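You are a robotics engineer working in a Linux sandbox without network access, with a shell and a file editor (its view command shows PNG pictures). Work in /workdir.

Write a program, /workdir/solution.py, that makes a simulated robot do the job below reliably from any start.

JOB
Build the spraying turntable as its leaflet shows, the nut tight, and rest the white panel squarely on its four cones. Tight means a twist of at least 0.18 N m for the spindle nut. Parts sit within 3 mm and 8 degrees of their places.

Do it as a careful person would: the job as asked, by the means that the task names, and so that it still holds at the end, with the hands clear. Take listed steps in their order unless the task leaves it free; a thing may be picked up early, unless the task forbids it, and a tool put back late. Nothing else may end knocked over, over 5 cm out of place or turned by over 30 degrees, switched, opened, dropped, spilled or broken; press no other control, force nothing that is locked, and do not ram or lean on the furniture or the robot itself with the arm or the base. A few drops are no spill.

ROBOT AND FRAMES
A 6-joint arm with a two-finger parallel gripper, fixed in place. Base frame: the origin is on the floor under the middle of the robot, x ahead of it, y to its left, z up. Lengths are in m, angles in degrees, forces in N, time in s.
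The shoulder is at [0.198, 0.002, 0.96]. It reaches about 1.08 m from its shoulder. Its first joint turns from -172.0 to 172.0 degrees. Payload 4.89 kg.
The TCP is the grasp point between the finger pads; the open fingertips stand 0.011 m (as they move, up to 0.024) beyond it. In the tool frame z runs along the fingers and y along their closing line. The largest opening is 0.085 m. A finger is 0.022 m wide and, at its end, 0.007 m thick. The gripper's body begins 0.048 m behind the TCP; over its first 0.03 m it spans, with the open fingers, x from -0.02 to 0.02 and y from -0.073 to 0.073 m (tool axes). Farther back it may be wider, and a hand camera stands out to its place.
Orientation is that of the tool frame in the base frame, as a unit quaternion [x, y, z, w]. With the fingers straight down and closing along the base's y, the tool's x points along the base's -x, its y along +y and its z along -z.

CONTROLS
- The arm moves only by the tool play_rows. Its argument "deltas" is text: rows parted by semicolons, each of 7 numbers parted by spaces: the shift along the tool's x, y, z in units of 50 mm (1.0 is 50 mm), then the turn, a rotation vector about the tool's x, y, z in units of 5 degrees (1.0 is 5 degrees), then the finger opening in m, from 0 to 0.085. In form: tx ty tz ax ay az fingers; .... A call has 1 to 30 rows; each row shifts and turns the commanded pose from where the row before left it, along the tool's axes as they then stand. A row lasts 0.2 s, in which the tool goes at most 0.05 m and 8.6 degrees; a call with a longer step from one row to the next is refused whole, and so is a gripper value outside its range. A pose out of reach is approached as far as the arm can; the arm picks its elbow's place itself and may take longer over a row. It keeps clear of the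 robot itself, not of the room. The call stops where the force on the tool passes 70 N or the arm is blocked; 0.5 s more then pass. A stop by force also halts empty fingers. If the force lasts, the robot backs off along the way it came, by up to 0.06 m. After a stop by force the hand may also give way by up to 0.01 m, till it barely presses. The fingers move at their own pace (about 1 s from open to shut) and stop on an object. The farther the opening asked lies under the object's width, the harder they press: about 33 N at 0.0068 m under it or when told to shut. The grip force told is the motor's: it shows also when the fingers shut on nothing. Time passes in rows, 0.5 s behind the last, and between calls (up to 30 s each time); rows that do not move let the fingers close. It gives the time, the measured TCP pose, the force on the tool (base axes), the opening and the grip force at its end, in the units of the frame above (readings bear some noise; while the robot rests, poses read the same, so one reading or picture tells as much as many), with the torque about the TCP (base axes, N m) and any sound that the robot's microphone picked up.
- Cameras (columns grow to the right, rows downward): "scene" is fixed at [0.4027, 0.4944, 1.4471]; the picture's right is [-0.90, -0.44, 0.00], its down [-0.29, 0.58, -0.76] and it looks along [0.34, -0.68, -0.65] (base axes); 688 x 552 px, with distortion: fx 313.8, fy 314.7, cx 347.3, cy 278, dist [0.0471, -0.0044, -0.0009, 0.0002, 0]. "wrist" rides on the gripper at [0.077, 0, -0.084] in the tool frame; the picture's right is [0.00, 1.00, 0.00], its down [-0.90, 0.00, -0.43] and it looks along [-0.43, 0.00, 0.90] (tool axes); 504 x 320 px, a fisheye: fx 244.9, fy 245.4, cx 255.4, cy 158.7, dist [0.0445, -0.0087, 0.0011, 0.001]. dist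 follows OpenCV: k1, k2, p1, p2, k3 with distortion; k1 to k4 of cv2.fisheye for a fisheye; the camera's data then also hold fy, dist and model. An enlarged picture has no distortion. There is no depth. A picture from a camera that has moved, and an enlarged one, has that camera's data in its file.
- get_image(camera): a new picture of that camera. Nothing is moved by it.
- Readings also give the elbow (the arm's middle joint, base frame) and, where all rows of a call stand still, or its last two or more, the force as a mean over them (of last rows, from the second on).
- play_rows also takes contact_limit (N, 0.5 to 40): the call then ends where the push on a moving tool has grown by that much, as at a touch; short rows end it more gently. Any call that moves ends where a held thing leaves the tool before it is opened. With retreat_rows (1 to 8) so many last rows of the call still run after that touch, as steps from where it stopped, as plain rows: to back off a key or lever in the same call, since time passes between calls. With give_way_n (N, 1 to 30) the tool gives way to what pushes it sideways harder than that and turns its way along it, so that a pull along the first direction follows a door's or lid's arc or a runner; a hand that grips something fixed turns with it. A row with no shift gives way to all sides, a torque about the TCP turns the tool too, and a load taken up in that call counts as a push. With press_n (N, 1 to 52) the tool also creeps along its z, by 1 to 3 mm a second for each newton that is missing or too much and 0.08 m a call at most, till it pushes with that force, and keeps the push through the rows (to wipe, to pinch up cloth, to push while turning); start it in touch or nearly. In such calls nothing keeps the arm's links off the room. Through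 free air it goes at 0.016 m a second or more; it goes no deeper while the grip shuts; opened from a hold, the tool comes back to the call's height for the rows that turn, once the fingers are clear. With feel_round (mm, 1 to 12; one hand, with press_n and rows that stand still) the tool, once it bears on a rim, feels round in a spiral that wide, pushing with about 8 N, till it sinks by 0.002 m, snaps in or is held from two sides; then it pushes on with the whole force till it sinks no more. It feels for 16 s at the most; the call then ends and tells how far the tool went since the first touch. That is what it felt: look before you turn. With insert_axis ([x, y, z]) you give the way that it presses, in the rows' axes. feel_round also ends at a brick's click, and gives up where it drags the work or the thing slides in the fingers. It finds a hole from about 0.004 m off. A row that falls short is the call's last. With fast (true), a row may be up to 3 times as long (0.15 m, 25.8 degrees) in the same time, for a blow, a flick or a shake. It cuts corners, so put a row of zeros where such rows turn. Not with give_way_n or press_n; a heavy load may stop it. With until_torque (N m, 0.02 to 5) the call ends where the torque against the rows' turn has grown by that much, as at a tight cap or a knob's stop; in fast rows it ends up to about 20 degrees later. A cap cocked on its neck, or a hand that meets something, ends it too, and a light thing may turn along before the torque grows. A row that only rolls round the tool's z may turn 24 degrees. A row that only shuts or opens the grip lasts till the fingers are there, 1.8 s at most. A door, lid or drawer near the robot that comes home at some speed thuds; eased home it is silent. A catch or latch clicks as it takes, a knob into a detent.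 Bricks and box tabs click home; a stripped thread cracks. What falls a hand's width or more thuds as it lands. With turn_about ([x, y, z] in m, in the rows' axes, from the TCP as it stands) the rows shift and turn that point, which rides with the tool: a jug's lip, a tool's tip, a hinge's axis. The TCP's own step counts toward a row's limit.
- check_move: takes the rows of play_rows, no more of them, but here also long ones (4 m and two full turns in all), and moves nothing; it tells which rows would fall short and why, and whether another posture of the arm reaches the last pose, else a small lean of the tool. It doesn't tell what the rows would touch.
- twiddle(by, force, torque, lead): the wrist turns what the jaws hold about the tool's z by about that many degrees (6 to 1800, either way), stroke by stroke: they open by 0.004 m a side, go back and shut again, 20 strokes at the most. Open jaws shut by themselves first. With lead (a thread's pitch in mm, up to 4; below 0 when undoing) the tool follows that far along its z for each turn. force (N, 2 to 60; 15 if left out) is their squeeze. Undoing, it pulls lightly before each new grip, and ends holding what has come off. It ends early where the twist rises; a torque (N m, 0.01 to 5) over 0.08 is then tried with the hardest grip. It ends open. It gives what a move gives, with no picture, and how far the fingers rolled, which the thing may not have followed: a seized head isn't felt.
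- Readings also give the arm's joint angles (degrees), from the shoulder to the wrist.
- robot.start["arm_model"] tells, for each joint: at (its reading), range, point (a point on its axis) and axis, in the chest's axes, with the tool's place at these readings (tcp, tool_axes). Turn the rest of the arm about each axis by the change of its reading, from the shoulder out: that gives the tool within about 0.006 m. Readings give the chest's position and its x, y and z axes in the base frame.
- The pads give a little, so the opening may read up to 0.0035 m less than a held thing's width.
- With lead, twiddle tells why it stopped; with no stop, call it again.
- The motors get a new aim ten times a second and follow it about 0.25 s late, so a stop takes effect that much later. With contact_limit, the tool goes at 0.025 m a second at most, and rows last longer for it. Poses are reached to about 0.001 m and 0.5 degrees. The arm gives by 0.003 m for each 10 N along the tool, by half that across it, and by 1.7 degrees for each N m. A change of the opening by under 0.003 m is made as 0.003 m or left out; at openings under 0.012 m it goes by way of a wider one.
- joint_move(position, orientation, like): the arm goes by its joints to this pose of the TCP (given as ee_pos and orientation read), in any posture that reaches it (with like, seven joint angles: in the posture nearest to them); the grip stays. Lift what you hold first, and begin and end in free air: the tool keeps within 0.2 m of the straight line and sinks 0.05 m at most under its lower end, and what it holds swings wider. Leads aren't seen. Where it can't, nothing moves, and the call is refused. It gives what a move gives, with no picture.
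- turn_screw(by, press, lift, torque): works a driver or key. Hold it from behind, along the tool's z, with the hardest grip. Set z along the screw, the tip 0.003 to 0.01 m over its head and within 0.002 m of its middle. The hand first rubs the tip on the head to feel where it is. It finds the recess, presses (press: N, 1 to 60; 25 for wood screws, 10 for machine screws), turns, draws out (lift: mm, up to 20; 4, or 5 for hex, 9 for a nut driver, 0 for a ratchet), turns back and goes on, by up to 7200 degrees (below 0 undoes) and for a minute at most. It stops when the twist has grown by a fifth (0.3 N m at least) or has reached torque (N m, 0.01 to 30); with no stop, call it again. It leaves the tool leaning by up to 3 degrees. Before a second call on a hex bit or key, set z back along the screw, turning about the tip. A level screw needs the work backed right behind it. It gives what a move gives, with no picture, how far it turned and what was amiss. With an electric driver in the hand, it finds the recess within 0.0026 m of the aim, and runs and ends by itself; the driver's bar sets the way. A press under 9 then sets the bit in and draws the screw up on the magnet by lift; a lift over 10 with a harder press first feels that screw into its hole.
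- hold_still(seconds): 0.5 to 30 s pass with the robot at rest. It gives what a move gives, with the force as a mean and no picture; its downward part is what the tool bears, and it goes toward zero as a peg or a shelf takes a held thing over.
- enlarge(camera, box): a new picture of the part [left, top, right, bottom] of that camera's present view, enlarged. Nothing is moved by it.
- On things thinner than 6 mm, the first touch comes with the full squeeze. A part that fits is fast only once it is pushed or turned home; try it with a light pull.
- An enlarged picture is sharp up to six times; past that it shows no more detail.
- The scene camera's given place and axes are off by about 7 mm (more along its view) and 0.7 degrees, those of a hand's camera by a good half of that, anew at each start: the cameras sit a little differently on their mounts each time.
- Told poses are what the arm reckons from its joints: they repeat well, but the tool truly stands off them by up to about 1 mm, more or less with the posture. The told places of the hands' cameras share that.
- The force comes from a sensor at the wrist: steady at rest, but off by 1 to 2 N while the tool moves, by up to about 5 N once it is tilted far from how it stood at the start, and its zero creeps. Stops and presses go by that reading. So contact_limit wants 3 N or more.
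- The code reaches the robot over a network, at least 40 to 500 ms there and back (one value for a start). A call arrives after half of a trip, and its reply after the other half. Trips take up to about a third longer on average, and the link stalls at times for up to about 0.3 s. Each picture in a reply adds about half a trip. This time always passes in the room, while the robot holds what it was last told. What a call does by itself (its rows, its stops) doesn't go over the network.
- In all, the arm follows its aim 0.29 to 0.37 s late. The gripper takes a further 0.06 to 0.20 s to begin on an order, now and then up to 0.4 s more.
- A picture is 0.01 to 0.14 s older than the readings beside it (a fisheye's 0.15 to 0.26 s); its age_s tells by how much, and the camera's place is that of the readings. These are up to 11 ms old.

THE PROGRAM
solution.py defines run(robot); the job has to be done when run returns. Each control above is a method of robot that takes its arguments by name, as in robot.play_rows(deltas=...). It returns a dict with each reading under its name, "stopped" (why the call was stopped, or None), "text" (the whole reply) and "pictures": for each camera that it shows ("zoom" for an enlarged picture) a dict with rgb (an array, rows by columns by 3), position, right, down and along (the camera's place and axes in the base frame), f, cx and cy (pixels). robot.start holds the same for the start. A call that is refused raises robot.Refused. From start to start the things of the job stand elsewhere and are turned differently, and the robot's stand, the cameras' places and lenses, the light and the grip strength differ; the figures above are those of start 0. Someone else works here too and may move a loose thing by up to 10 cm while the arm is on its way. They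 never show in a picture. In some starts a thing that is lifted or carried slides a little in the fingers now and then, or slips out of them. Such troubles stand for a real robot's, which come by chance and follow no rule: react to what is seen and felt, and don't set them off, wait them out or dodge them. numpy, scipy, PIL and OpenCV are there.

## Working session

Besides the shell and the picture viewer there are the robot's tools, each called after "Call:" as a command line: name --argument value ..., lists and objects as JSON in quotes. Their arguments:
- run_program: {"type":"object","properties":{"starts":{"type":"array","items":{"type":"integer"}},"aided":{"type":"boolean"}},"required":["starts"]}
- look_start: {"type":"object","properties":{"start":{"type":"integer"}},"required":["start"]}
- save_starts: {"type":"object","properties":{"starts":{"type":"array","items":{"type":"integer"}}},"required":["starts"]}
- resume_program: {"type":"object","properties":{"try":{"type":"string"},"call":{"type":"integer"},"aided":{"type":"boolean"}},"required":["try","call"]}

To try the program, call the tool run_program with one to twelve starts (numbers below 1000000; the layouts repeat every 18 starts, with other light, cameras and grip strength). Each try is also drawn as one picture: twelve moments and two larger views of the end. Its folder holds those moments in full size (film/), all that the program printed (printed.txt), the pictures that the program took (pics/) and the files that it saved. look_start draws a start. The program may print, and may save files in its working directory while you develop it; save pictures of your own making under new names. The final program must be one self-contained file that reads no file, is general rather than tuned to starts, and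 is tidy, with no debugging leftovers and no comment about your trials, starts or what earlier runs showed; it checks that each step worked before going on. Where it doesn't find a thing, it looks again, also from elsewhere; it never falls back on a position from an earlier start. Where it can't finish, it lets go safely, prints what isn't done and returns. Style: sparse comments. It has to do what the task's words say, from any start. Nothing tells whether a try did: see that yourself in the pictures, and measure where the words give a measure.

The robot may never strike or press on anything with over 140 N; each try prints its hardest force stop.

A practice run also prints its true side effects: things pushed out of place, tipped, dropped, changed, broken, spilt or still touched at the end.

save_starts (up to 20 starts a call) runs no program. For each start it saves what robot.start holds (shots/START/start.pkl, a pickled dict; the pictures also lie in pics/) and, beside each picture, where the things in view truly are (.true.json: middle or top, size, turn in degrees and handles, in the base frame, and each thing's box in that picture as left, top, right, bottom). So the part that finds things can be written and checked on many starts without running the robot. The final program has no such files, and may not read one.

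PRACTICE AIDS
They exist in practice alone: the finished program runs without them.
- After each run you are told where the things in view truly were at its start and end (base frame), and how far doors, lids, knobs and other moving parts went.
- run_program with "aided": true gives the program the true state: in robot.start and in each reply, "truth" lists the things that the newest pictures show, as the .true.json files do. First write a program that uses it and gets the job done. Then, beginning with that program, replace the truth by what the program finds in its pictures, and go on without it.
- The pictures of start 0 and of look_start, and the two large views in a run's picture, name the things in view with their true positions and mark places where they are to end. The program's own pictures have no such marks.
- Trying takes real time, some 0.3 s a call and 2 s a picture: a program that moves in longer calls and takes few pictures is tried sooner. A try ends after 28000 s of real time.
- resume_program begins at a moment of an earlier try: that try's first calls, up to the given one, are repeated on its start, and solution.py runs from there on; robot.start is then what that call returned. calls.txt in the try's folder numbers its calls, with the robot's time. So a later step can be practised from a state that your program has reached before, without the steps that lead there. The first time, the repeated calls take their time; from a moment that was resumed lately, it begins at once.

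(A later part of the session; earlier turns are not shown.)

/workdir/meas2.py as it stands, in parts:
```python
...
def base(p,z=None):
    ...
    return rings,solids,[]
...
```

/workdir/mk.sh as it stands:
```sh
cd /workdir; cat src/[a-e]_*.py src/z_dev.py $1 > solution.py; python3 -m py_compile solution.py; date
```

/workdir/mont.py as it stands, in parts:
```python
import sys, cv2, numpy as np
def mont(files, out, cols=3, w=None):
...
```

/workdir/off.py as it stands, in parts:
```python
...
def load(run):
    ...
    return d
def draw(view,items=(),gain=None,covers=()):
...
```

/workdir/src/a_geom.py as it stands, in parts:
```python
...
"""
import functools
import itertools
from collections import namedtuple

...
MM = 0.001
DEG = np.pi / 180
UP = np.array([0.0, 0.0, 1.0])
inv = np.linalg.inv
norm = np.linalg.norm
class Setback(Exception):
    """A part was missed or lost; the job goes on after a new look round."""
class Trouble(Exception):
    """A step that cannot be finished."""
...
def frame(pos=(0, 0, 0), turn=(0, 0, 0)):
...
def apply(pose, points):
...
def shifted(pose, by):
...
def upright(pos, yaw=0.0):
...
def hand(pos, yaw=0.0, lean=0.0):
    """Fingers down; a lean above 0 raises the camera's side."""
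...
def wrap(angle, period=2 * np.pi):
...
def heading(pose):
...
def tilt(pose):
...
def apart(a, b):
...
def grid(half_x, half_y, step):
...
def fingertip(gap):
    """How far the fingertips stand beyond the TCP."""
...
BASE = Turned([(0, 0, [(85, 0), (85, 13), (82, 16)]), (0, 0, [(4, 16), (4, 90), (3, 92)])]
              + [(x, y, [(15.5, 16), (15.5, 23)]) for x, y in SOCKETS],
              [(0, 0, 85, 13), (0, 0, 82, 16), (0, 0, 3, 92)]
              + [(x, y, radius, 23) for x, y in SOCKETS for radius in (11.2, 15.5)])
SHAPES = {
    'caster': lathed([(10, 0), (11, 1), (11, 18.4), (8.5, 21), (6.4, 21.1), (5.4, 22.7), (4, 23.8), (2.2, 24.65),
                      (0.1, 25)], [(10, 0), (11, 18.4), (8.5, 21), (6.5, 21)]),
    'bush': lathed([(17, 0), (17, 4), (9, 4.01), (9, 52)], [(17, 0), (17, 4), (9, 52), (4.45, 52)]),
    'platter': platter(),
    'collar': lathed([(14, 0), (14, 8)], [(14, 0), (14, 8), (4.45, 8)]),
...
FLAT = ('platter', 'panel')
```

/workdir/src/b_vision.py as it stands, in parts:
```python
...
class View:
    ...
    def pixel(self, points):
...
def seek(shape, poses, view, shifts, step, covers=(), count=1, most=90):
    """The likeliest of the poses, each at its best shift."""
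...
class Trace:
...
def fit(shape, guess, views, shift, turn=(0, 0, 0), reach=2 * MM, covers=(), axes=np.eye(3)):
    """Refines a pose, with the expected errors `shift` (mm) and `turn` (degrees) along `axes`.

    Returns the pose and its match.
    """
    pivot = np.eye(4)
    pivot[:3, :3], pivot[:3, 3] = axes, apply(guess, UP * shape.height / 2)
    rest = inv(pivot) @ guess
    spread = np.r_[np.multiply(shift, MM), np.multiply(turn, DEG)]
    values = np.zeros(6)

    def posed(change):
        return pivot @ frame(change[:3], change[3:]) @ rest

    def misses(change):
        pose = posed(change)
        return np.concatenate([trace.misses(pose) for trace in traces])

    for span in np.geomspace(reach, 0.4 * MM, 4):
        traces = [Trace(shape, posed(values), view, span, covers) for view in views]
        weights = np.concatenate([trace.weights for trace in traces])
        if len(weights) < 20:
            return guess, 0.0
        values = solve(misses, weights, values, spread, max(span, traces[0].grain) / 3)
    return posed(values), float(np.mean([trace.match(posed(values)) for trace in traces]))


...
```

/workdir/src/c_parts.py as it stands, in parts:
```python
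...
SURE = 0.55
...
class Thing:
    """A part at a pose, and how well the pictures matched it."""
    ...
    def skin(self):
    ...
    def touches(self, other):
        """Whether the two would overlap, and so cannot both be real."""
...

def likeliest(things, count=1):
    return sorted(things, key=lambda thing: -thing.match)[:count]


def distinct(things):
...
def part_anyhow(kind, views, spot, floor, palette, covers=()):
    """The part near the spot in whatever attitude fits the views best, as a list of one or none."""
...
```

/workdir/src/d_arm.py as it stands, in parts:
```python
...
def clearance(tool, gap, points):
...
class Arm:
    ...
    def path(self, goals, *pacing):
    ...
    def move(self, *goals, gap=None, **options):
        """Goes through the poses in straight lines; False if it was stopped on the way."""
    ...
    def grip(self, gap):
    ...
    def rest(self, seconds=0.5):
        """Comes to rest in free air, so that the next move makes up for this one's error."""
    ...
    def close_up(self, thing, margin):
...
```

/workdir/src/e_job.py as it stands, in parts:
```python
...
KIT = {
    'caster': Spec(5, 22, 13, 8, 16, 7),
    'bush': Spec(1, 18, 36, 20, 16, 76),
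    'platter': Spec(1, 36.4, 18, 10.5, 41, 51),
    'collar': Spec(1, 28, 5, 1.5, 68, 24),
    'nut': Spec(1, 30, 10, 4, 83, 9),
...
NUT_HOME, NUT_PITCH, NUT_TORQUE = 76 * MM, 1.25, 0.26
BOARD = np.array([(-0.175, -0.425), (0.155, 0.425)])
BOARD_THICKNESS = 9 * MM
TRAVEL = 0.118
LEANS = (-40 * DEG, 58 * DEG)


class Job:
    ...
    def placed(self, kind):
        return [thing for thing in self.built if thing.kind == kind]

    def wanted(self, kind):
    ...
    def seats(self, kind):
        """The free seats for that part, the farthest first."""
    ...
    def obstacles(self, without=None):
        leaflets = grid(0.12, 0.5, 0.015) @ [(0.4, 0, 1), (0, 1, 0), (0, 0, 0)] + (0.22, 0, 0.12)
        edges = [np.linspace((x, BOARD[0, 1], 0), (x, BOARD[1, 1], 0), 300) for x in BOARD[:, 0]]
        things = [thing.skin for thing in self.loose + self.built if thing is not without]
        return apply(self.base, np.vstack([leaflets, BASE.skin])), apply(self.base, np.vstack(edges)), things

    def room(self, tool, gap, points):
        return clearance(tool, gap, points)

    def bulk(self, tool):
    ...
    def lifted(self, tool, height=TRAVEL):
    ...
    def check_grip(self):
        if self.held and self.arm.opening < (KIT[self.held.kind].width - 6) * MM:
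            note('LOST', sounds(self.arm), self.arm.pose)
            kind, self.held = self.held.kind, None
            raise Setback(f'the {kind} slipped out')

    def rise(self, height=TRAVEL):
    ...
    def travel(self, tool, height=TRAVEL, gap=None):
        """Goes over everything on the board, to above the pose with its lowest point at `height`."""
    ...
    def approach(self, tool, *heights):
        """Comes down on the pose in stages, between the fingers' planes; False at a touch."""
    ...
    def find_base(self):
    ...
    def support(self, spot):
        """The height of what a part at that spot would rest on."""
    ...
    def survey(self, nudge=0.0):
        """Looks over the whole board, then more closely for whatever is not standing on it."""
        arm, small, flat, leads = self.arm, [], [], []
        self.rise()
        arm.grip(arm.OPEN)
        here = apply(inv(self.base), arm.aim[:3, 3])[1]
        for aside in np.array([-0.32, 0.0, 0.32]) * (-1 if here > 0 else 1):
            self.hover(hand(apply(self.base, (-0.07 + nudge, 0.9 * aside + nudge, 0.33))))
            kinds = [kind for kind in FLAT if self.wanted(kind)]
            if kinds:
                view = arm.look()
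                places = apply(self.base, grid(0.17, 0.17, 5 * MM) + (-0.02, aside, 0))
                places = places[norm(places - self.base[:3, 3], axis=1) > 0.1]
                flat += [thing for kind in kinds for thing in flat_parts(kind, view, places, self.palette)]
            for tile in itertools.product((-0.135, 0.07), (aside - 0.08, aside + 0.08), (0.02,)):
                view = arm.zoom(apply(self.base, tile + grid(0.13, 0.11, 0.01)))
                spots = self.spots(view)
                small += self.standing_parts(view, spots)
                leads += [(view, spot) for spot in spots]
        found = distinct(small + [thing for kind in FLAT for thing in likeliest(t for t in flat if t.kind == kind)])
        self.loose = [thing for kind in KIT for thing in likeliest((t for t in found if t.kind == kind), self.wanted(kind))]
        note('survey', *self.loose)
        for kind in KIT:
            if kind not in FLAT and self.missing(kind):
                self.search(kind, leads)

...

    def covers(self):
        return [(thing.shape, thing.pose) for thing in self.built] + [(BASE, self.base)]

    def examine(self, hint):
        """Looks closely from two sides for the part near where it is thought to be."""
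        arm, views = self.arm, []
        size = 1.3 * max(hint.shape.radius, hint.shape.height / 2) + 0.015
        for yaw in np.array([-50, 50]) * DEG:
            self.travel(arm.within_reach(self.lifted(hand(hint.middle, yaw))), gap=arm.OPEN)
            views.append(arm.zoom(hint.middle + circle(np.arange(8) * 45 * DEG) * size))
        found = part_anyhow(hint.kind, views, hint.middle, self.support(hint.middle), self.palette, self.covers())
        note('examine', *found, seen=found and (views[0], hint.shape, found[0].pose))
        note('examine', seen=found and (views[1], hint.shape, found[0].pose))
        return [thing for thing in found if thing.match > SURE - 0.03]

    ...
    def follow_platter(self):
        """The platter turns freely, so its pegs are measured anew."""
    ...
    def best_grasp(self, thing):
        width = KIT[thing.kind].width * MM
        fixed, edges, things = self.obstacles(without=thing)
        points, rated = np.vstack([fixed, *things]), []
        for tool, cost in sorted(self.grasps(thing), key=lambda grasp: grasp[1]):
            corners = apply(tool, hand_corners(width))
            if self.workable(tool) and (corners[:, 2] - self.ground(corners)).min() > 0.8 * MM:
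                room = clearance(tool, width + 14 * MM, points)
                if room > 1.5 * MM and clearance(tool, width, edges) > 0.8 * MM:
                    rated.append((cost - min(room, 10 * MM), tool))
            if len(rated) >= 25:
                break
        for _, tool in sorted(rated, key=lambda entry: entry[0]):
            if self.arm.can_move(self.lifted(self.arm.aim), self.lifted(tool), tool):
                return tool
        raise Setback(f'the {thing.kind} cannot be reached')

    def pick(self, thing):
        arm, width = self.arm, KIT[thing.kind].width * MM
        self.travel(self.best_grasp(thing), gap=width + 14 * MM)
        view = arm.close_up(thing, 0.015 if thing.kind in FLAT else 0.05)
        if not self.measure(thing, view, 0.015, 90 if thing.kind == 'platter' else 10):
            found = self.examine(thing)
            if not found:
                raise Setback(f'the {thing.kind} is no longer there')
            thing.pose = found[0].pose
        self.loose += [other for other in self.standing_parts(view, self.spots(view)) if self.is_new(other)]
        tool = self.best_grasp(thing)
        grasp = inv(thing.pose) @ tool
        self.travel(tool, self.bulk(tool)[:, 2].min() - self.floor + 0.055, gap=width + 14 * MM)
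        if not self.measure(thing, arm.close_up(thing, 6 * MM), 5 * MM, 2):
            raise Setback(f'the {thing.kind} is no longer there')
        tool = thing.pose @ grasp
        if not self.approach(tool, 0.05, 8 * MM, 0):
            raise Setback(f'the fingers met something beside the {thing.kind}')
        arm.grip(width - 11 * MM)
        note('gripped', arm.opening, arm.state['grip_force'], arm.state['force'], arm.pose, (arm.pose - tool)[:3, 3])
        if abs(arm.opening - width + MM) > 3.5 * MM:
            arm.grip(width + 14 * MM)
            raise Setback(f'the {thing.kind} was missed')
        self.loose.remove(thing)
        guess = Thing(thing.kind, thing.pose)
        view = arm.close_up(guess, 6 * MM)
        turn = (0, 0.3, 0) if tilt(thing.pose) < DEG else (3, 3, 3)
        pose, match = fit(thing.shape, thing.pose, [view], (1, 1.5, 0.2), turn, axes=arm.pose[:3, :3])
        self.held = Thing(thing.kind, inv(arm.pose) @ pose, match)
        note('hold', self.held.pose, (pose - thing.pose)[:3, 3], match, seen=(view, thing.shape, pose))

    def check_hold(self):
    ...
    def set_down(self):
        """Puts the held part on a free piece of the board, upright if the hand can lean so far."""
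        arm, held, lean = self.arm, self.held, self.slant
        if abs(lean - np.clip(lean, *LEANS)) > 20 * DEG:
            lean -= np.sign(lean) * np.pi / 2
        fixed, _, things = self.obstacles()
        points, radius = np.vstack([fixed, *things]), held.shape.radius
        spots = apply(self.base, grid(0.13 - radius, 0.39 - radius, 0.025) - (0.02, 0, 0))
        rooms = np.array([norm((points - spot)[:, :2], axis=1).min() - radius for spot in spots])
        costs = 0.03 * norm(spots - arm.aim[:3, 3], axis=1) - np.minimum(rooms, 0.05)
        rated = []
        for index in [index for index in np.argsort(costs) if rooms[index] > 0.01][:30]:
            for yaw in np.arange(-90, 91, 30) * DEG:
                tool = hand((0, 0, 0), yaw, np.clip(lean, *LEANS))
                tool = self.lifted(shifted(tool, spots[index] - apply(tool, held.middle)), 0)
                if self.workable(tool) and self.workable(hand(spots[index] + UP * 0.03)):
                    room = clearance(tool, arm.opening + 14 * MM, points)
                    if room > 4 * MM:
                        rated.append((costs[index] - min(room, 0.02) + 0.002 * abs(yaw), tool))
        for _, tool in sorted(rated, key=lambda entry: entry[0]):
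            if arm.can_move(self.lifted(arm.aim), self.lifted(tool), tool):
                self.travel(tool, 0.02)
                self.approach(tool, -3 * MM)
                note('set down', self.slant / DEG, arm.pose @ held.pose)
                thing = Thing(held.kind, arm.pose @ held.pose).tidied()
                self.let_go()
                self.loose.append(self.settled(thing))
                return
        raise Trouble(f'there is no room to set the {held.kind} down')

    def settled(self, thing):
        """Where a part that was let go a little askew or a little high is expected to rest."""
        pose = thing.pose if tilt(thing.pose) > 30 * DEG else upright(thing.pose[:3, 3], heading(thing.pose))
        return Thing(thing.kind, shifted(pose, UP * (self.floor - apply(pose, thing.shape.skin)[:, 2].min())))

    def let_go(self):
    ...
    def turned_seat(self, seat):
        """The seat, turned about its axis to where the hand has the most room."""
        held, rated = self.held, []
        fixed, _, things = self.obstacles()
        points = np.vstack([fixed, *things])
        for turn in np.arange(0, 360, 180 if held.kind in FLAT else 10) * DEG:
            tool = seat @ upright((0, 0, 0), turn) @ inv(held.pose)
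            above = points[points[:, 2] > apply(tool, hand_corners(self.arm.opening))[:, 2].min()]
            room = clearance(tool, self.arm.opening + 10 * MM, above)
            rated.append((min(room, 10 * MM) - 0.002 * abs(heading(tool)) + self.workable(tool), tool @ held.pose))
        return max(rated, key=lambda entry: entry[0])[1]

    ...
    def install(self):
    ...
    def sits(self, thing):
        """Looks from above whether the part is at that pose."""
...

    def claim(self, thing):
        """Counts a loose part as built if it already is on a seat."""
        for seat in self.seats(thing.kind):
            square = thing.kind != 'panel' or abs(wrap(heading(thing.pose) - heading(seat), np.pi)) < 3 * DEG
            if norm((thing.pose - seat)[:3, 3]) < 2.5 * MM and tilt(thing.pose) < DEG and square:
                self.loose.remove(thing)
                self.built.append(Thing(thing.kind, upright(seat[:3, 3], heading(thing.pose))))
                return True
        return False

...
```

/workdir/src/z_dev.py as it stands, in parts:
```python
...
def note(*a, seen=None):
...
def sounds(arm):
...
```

View /workdir/o.png

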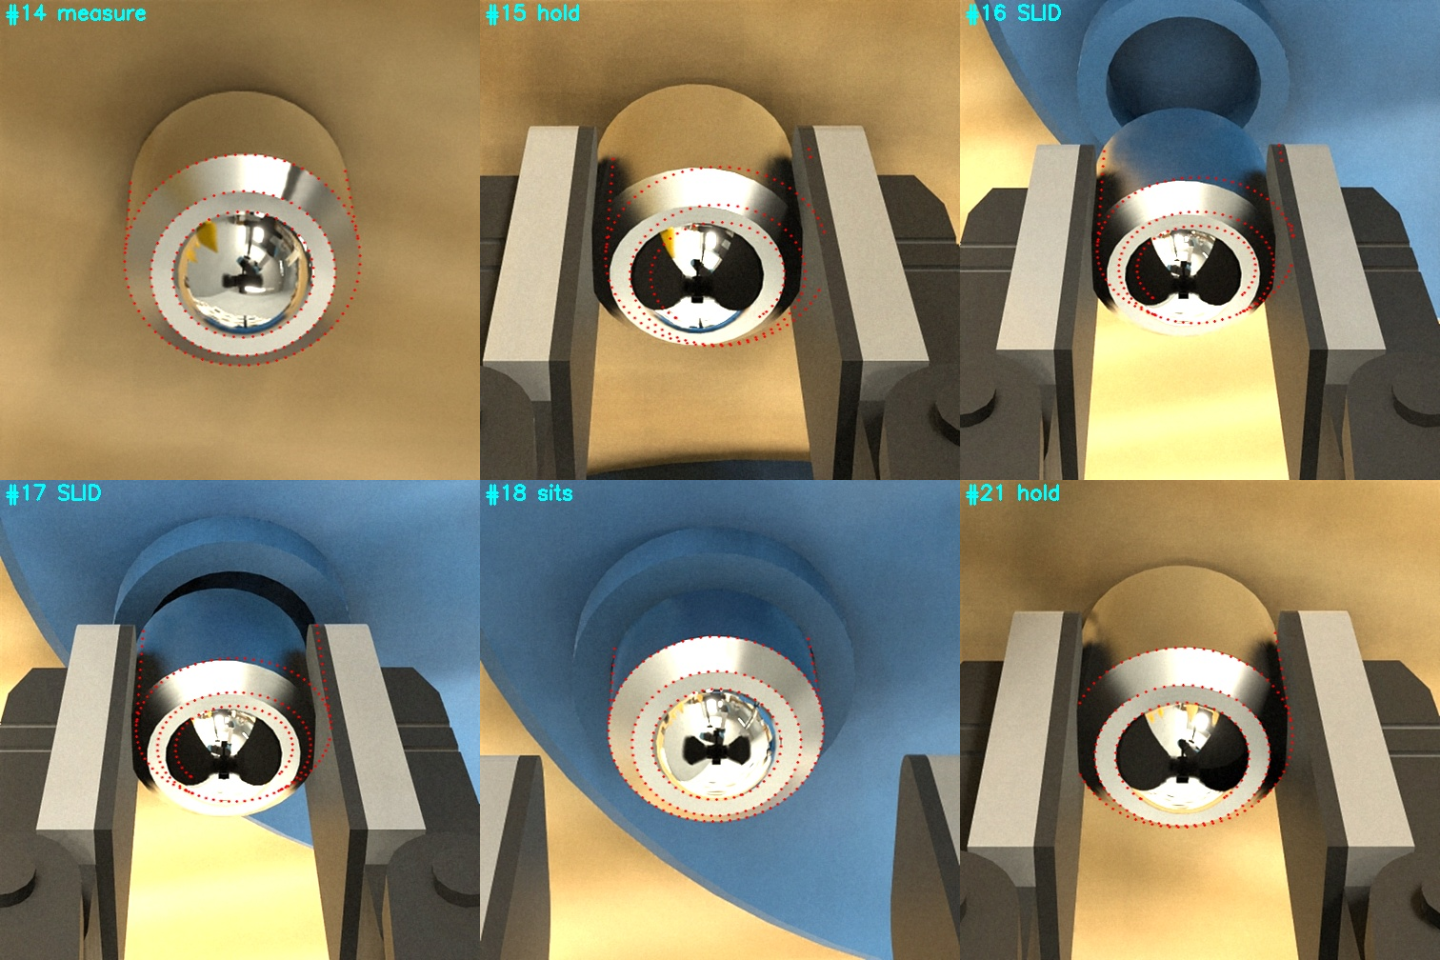

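```bash
cd /workdir; grep -B3 -A8 " hold .* 0\.[34][0-9]* #" runs/011*/notes.txt | grep -v start10/ | cut -c1-190;  grep " hold .* 0\.[34][0-9]* #" runs/011*/notes.txt
```

```text
--
runs/011_start12/notes.txt- 186.9 check every row is in reach 
runs/011_start12/notes.txt- 190.5 measure caster [781.5 -353.9 748.2 | 0.0 0.0 0.0] 0.839 (0.20 0.08 -0.02) #17 v40
runs/011_start12/notes.txt- 200.6 gripped 0.022 32.1 [-0.6, 0.2, 0.4] [781.8 -354.3 780.6 | 0.0 180.0 0.0] (0.29 -0.38 0.43) 
runs/011_start12/notes.txt: 200.6 hold [0.5 -0.3 32.4 | -0.0 -180.0 -0.0] (-0.25 -0.72 -0.01) 0.4492 #18 v41
runs/011_start12/notes.txt- 206.2 held  0.7 [-0.3 -0.6 0.0 | -0.0 -0.0 -0.0] 0.8261 0.022 #19 v42
runs/011_start12/notes.txt- 211.1 near (0.01 0.10 10.63) [-0.8, 0.2, -0.5] 
runs/011_start12/notes.txt- 212.8 down (0.01 0.50 -0.97) [-0.5, 0.8, 0.2] 
runs/011_start12/notes.txt- 216.4 sits caster (0.20 -0.53 -0.38) 0.533 0.8426 #20 v43
runs/011_start12/notes.txt- 216.4 check every row is in reach 
runs/011_start12/notes.txt- 223.0 measure caster [617.4 -119.0 748.2 | 0.0 0.0 0.0] 0.9021 (0.36 0.14 -0.02) #21 v44
runs/011_start12/notes.txt- 223.0 check every row is in reach 
runs/011_start12/notes.txt- 226.4 measure caster [617.3 -119.0 748.2 | 0.0 0.0 0.0] 0.8499 (-0.07 -0.04 -0.01) #22 v45
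--
runs/011_start16/notes.txt- 179.8 check every row is in reach 
runs/011_start16/notes.txt- 186.1 measure caster [588.3 -175.3 748.3 | 0.0 0.0 0.0] 0.8776 (0.01 -0.22 -0.09) #14 v37
runs/011_start16/notes.txt- 195.6 gripped 0.0219 26.2 [-0.5, 0.0, 0.1] [587.6 -175.0 780.2 | 68.3 -166.3 -0.2] (-0.67 0.35 -0.07) 
runs/011_start16/notes.txt: 195.6 hold [-0.0 -0.7 31.9 | -68.3 166.3 0.2] (-0.28 -0.15 -0.01) 0.3201 #15 v38
runs/011_start16/notes.txt- 202.2 held  0.6 [-0.7 0.6 -0.0 | 0.1 0.1 0.0] 0.7619 0.0219 #16 v39
runs/011_start16/notes.txt- 206.7 near (-0.51 0.37 11.38) [-0.1, 0.0, -0.5] 
runs/011_start16/notes.txt- 208.1 down (0.12 -0.09 4.68) [-0.7, -0.2, -0.5] 
runs/011_start16/notes.txt- 211.3 pressed {} (0.29 -0.23 -0.42) [-2.2, 0.3, 2.7] 
runs/011_start16/notes.txt- 214.6 sits caster (0.65 0.24 0.04) 0.6492 0.7815 #17 v40
runs/011_start16/notes.txt- 214.6 check every row is in reach 
runs/011_start16/notes.txt- 221.7 measure caster [532.6 -202.3 750.0 | -126.0 2.0 126.7] 0.6213 (-0.04 0.25 -0.04) #18 v41
runs/011_start16/notes.txt- 221.7 check every row is in reach 
runs/011_start10/notes.txt: 253.4 hold [0.6 0.6 31.8 | 23.5 -178.1 0.2] (-0.36 -0.35 -0.01) 0.3711 #15 v53
runs/011_start12/notes.txt: 200.6 hold [0.5 -0.3 32.4 | -0.0 -180.0 -0.0] (-0.25 -0.72 -0.01) 0.4492 #18 v41
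runs/011_start16/notes.txt: 195.6 hold [-0.0 -0.7 31.9 | -68.3 166.3 0.2] (-0.28 -0.15 -0.01) 0.3201 #15 v38
```

```bash
cd /workdir; cat > t8.py <<'E'
from off import *
d=load('011_start10')
print(len(d['log']))
def P(p,r): return frame(np.array(p)*MM, np.radians(r))
hs=[P([385.1,-134.4,751.8],[67.8,68,-70]),P([385.3,60.1,751.4],[53.3,54.1,-77.1]),P([452,313.1,760.5],[-55.4,55.2,77.3]),P([761.4,-9.3,760.8],[-44.7,81.5,44.9]),P([628.2,-100.9,776.9],[-71.6,67.7,71.7]),P([436,42.7,744.8],[-57.8,0,170.5])]
ims=[]
for h in hs:
    best=None
    for i in range(9,24):
        v=d['view'](i)
        if v.lens['dist'] is not None: continue
        px=v.pixel(h[:3,3])
        if np.all(px>30) and np.all(px<v.size-30):
            m=fit(SHAPES['collar'],h,[v],(1,1,1),(1,1,1))[1]
            if best is None or m>best[0]: best=(m,v,px)
    if best:
        m,v,px=best
        im=draw(v,[(SHAPES['collar'],h)])
        im=cv2.copyMakeBorder(im,100,100,100,100,cv2.BORDER_CONSTANT)
        x,y=px.astype(int)+100
        ims.append(cv2.resize(im[y-80:y+80,x-80:x+80],(400,400),interpolation=cv2.INTER_CUBIC)); print(m)
mont(ims,'o.png',3)
E
python3 t8.py
```

```text
166
0.5086471932066607
0.270443780580324
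0.5408911281631983
0.9102989536702925
```

View /workdir/o.png

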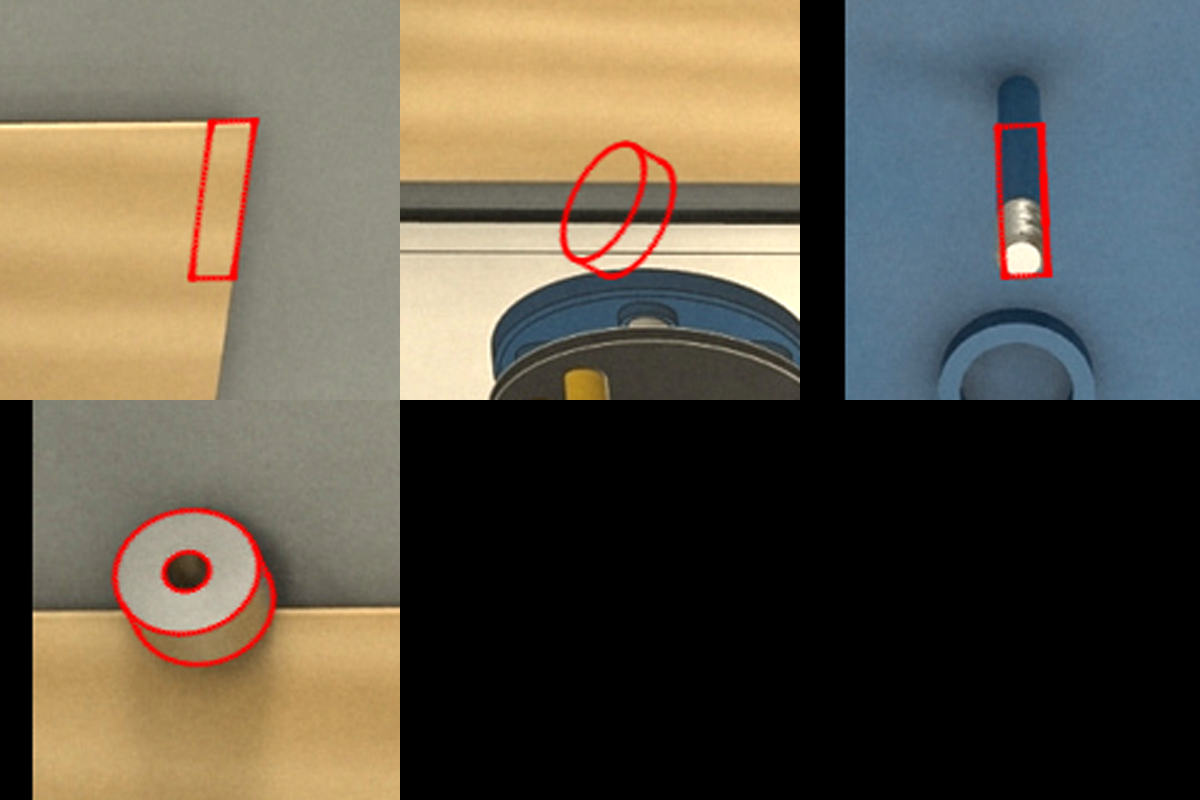

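```bash
cd /workdir; cp -r src src_old2; python3 - <<'E'
import re
def sub(path, old, new, count=1):
    s = open(path).read()
    assert s.count(old) >= 1, (path, old)
    assert count != 1 or s.count(old) == 1, ('many', path, old)
    open(path, 'w').write(s.replace(old, new))
A, B, C, D, J = ('src/' + n for n in ('a_geom.py', 'b_vision.py', 'c_parts.py', 'd_arm.py', 'e_job.py'))
sub(A, 'from collections import namedtuple', 'from collections import Counter, namedtuple')
sub(A, 'import functools\n', 'import contextlib\nimport functools\n')
sub(B, "float(np.mean([trace.match(posed(values)) for trace in traces]))", "min(trace.match(posed(values)) for trace in traces)")
sub(B, "Returns the pose and its match.", "Returns the pose and its match in the view that agrees least.")
sub(J, '''        leaflets = grid(0.12, 0.5, 0.015) @ [(0.4, 0, 1), (0, 1, 0), (0, 0, 0)] + (0.22, 0, 0.12)
        edges = [np.linspace((x, BOARD[0, 1], 0), (x, BOARD[1, 1], 0), 300) for x in BOARD[:, 0]]
        things = [thing.skin for thing in self.loose + self.built if thing is not without]
        return apply(self.base, np.vstack([leaflets, BASE.skin])), apply(self.base, np.vstack(edges)), things

    def room(self, tool, gap, points):
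        return clearance(tool, gap, points)
''', '''        things = [thing.skin for thing in self.loose + self.built if thing is not without]
        return np.vstack([apply(self.base, LEAFLETS), apply(self.base, BASE.skin), *things])
''')
sub(J, '''BOARD_THICKNESS = 9 * MM
''', '''BOARD_THICKNESS = 9 * MM
BOARD_EDGES = np.vstack([np.linspace((x, BOARD[0, 1], 0), (x, BOARD[1, 1], 0), 300) for x in BOARD[:, 0]])
LEAFLETS = grid(0.12, 0.5, 0.015) @ [(0.4, 0, 1), (0, 1, 0), (0, 0, 0)] + (0.22, 0, 0.12)
''')
sub(J, "BOARD = np.array(", "# The board and the leaflets' stand behind it, measured from the turntable's base.\nBOARD = np.array(")
sub(J, '''        fixed, edges, things = self.obstacles(without=thing)
        points, rated = np.vstack([fixed, *things]), []
''', '''        points, edges, rated = self.obstacles(without=thing), apply(self.base, BOARD_EDGES), []
''')
sub(J, '''        fixed, _, things = self.obstacles()
        points, radius = np.vstack([fixed, *things]), held.shape.radius
''', '''        points, radius = self.obstacles(), held.shape.radius
''')
sub(J, '''        held, rated = self.held, []
        fixed, _, things = self.obstacles()
        points = np.vstack([fixed, *things])
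''', '''        held, points, rated = self.held, self.obstacles(), []
''')
sub(J, '''            kind, self.held = self.held.kind, None
            raise Setback(f'the {kind} slipped out')
''', '''            lost, self.held = Thing(self.held.kind, self.arm.pose @ self.held.pose), None
            self.loose.append(self.settled(lost))
            raise Setback(f'the {lost.kind} slipped out')
''')
sub(J, '''        """Where a part that was let go a little askew or a little high is expected to rest."""
        pose = thing.pose if tilt(thing.pose) > 30 * DEG else upright(thing.pose[:3, 3], heading(thing.pose))
        return Thing(thing.kind, shifted(pose, UP * (self.floor - apply(pose, thing.shape.skin)[:, 2].min())))
''', '''        """Where a part that has left the fingers is expected to rest."""
        pose = thing.pose if tilt(thing.pose) > 30 * DEG else upright(thing.pose[:3, 3], heading(thing.pose))
        drop = apply(pose, thing.shape.skin)[:, 2].min() - self.support(thing.middle)
        return Thing(thing.kind, shifted(pose, -UP * drop))
''')
s = open(J).read()
a = s.index("        found = distinct(small + [thing for kind in FLAT")
b = s.index("    def covers(self):")
s = s[:a] + '''        found = distinct(small + [thing for kind in FLAT for thing in likeliest(of_kind(kind, flat))])
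        former = self.loose
        self.loose = [thing for kind in KIT for thing in likeliest(of_kind(kind, found), self.wanted(kind))]
        note('survey', *self.loose)
        for kind in filter(self.missing, KIT):
            self.search(kind, self.hints(kind, former, leads))

    def missing(self, kind):
        return self.wanted(kind) - len(of_kind(kind, self.loose))

    def is_new(self, thing):
        return not any(thing.touches(other) for other in self.loose + self.built)

    def hints(self, kind, former, leads):
        """Where a missing part was last, then what looks like it in any attitude, then its seats."""
        yield from of_kind(kind, former)
        if kind not in FLAT:
            known = [thing.middle for thing in self.loose + self.built if thing.kind not in FLAT]
            leads = [(view, spot) for view, spot in leads if all(norm((spot - other)[:2]) > 0.02 for other in known)]
            alike = [thing for view, spot in leads
                     for thing in part_anyhow(kind, [view], spot, self.support(spot), self.palette)]
            note('hints', len(leads), *likeliest(distinct(filter(self.is_new, alike)), 6))
            yield from likeliest(distinct(filter(self.is_new, alike)), 6)
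        if kind == self.next_step():
            yield from (Thing(kind, seat) for seat in self.seats(kind))

    def search(self, kind, hints):
        def may_be_it(thing):
            return kind in FLAT or self.is_new(thing) or self.seated(thing)

        for hint in filter(may_be_it, hints):
            self.loose += filter(may_be_it, self.examine(hint))
            if not self.missing(kind):
                return

''' + s[b:]
a = s.index("    def claim(self, thing):")
s = s[:a] + '''    def seated(self, thing):
        """The part as it sits on a free seat, or None if it is on none."""
        for seat in self.seats(thing.kind):
            if thing.kind == 'nut':
                seat[2, 3] = np.clip(thing.pose[2, 3], self.floor + NUT_HOME, seat[2, 3])
            square = thing.kind != 'panel' or abs(wrap(heading(thing.pose) - heading(seat), np.pi)) < 3 * DEG
            if norm((thing.pose - seat)[:3, 3]) < 2.5 * MM and tilt(thing.pose) < DEG and square:
                return Thing(thing.kind, upright(seat[:3, 3], heading(thing.pose)))
        return None

    def tighten(self):
        arm, spec, (nut,) = self.arm, KIT['nut'], self.placed('nut')
        tool = hand(nut.pose[:3, 3] + UP * (spec.tips * MM + fingertip(spec.width * MM)))
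        self.travel(tool, gap=(spec.width + 10) * MM)
        if not self.approach(tool, 0.015, 0):
            raise Setback('the fingers did not get round the nut')
        for _ in range(6):
            arm.state = self.robot.twiddle(by=1800, torque=NUT_TORQUE, lead=NUT_PITCH)
            note('twiddle', (arm.pose - tool)[:3, 3], sounds(arm), arm.state['stopped'])
            if arm.state['stopped']:
                break
        twisted = 'torque asked for' in (arm.state['stopped'] or '')
        arm.gap = arm.opening
        arm.rest()
        nut.pose[2, 3] = self.floor + NUT_HOME
        self.tight = self.sits(nut) and twisted
        if not self.tight:
            self.built.remove(nut)
            self.loose.append(nut)
            raise Setback('the nut did not go tight')

    # The steps

    def next_step(self):
        """The first of the leaflet's steps that is still open, or None."""
        for kind in KIT:
            if self.wanted(kind):
                return kind
            if kind == 'nut' and not self.tight:
                return 'tightening'
        return None

    def fit_one(self, kind, attempt):
        if kind in ('cone', 'panel'):
            self.follow_platter()
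        for nudge in (0.04, -0.04):
            if not of_kind(kind, self.loose):
                self.survey(nudge)
        things = sorted(of_kind(kind, self.loose), key=lambda thing: apart(thing.pose, self.base))
        if not things:
            raise Trouble(f'the {kind} was not found')
        for thing in filter(self.seated, things):
            self.loose.remove(thing)
            self.built.append(self.seated(thing))
            return
        self.pick(things[attempt % len(things)])
        self.install()

    def take_stock(self):
        if self.held:
            self.set_down()
        if self.base is None:
            self.find_base()
        self.survey()

    def build(self):
        attempts, in_doubt = Counter(), True
        while step := self.next_step():
            stage = step, len(self.built)
            if attempts[stage] >= 10:
                raise Trouble(f'the {step} failed again and again')
            try:
                if in_doubt:
                    self.take_stock()
                if step == 'tightening':
                    self.tighten()
                else:
                    self.fit_one(step, attempts[stage])
                in_doubt = False
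            except (Setback, self.robot.Refused) as setback:
                note('SETBACK', setback)
                print(f'Looking again: {setback}.')
                in_doubt = True
            attempts[stage] += 1

    def withdraw(self):
        """Puts down whatever is held, if need be right where it is, and takes the hand clear."""
        failures = (Setback, Trouble, self.robot.Refused)
        with contextlib.suppress(*failures):
            if self.held:
                self.set_down()
        with contextlib.suppress(*failures):
            if self.held:
                self.arm.move(self.lifted(self.arm.aim, -BOARD_THICKNESS), contact_limit=5)
                self.let_go()
            if self.base is not None:
                self.rise(0.2)

    def undone(self):
        parts = [f'{self.wanted(kind)} x {kind}' for kind in KIT if self.wanted(kind)]
        return parts + ['tightening the nut'] * (not self.tight)


def run(robot):
    job = Job(robot)
    try:
        job.build()
    except Trouble as trouble:
        print(f'Stopped: {trouble}.')
    finally:
        job.withdraw()
        print(f'Not done: {", ".join(job.undone())}.' if job.undone() else 'The turntable is built.')
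'''
open(J, 'w').write(s)
sub(J, "        return [thing for thing in self.built if thing.kind == kind]\n", "        return of_kind(kind, self.built)\n")
sub(C, "def likeliest(things, count=1):", "def of_kind(kind, things):\n    return [thing for thing in things if thing.kind == kind]\n\n\ndef likeliest(things, count=1):")
sub(J, "hint.middle, self.support(hint.middle), self.palette, self.covers())", "hint.middle, hint.skin[:, 2].min(), self.palette, self.covers())")
sub(J, "if thing.match > SURE - 0.03]", "if thing.match > SURE - 0.07]")
sub(J, '''        if abs(arm.opening - width + MM) > 3.5 * MM:
            arm.grip(width + 14 * MM)
            raise Setback(f'the {thing.kind} was missed')
        self.loose.remove(thing)
        guess = Thing(thing.kind, thing.pose)
        view = arm.close_up(guess, 6 * MM)
        turn = (0, 0.3, 0) if tilt(thing.pose) < DEG else (3, 3, 3)
        pose, match = fit(thing.shape, thing.pose, [view], (1, 1.5, 0.2), turn, axes=arm.pose[:3, :3])
        self.held = Thing(thing.kind, inv(arm.pose) @ pose, match)
        note('hold', self.held.pose, (pose - thing.pose)[:3, 3], match, seen=(view, thing.shape, pose))
''', '''        view = arm.close_up(thing, 6 * MM)
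        guess, = seek(thing.shape, [thing.pose], view, grid(4 * MM, 4 * MM, 0.5 * MM), 0.7 * MM)
        turn = (0, 0.3, 0) if tilt(thing.pose) < DEG else (3, 3, 3)
        pose, match = fit(thing.shape, guess, [view], (1, 1, 0.2), turn, axes=arm.pose[:3, :3])
        note('hold', inv(arm.pose) @ pose, (pose - thing.pose)[:3, 3], match, seen=(view, thing.shape, pose))
        if abs(arm.opening - width + MM) > 3.5 * MM or match < 0.4:
            arm.grip(width + 14 * MM)
            raise Setback(f'the {thing.kind} was missed')
        self.loose.remove(thing)
        self.held = Thing(thing.kind, inv(arm.pose) @ pose, match)
''')
sub(J, '''        found = self.examine(thing)
        if not found:
            raise Setback(f'the {thing.kind} is not on its seat')
        self.loose += found
''', '''        found = self.examine(thing)
        self.loose += found or [thing]
        if not found:
            raise Setback(f'the {thing.kind} is not on its seat')
''')
E
sh mk.sh; grep -n "hold \[" runs/011_start15/notes.txt | tail -7; cat > t9.py <<'E'
from off import *
import re,os
# re-fit all in-hand views of run 011 with the new seek
for run in sorted(glob.glob('runs/011*')):
    d=load(os.path.basename(run)); L=open(run+'/notes.txt').read().split('\n'); out=[]
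    for i,l in enumerate(L):
        if ' hold [' in l:
            m=[x for x in L[:i] if ' measure ' in x][-1]
            kind=m.split()[2]; v=[float(x) for x in re.findall(r'-?\d+\.\d+', m[m.index('['):m.index(']')])]
            P=frame(np.array(v[:3])*MM,np.radians(v[3:])); view=d['view'](int(l.split('v')[-1])); sh=SHAPES[kind]
            g,=seek(sh,[P],view,grid(4*MM,4*MM,.5*MM),.7*MM)
            turn=(0,0.3,0) if tilt(P)<DEG else (3,3,3)
            p,mt=fit(sh,g,[view],(1,1,.2),turn,axes=view.tool[:3,:3])
            old=np.array([float(x) for x in l[l.index('(')+1:l.index(')')].split()])
            dd=(p-P)[:3,3]*1000-old
            if norm(dd)>0.25 or mt<0.65: out.append((kind,dd.round(1),round(mt,2),l.split()[-3]))
    print(run,out)
E
python3 t9.py
```

```text
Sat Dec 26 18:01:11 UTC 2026
130: 446.3 hold [-0.9 0.3 27.0 | -109.8 -142.6 -0.3] (0.52 -0.02 0.02) 0.8796 #47 v85
145: 664.0 hold [-0.4 -0.8 28.0 | -0.5 179.8 0.0] (0.24 -1.24 0.07) 0.7248 #54 v92
162: 723.9 hold [-0.0 -0.7 28.0 | -23.5 -178.0 0.0] (0.24 -0.71 0.05) 0.9186 #61 v99
173: 765.8 hold [-0.2 -1.2 27.7 | -0.0 -180.0 -0.2] (0.17 -0.96 0.03) 0.892 #67 v105
184: 809.3 hold [3.5 0.4 30.6 | -82.6 -143.5 11.9] (0.03 -0.28 0.14) 0.7556 #73 v111
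193: 849.4 hold [0.4 -0.8 27.8 | 0.4 -179.4 0.2] (0.18 -0.92 0.07) 0.7554 #77 v115
204: 891.9 hold [1.2 0.6 21.7 | -179.3 0.3 13.2] (0.40 -0.08 -0.24) 0.7629 #83 v121
runs/011_start10 [('caster', array([ 0.6, -1.9, -0. ]), np.float64(0.83), '0.3711')]
runs/011_start12 [('caster', array([ 0.1, -0.9, -0. ]), np.float64(0.82), '0.4492')]
runs/011_start15 []
runs/011_start16 [('caster', array([-0.8,  1.4, -0. ]), np.float64(0.77), '0.3201'), ('caster', array([ 0.3,  0. , -0.2]), np.float64(0.85), '0.8691')]
runs/011_start8 []
runs/011_start9 []
```

```bash
cd /workdir; python3 - <<'E'
def sub(path, old, new):
    s = open(path).read()
    assert s.count(old) == 1, (path, old)
    open(path, 'w').write(s.replace(old, new))
J='src/e_job.py'
sub(J,'''        for thing in filter(self.seated, things):
            self.loose.remove(thing)
            self.built.append(self.seated(thing))
            return
        self.pick(things[attempt % len(things)])
        self.install()
''','''        thing = next(filter(self.seated, things), None)
        if thing:
            self.loose.remove(thing)
            self.built.append(self.seated(thing))
        else:
            self.pick(things[attempt % len(things)])
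            self.install()
''')
sub(J,'''    except Trouble as trouble:
        print(f'Stopped: {trouble}.')
    finally:
        job.withdraw()
        print(f'Not done: {", ".join(job.undone())}.' if job.undone() else 'The turntable is built.')
''','''    except Exception as trouble:
        note(traceback.format_exc())
        print(f'Stopped: {trouble}.')
    job.withdraw()
    print(f'Not done: {", ".join(job.undone())}.' if job.undone() else 'The turntable is built.')
''')
E
sh mk.sh; python3 -m pyflakes solution.py 2>&1 | head; free -m
```

```text
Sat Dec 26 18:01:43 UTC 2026
python3.13: No module named pyflakes
               total        used        free      shared  buff/cache   available
Mem:            3984         320        3534          13         355        3664
Swap:              0           0           0
```

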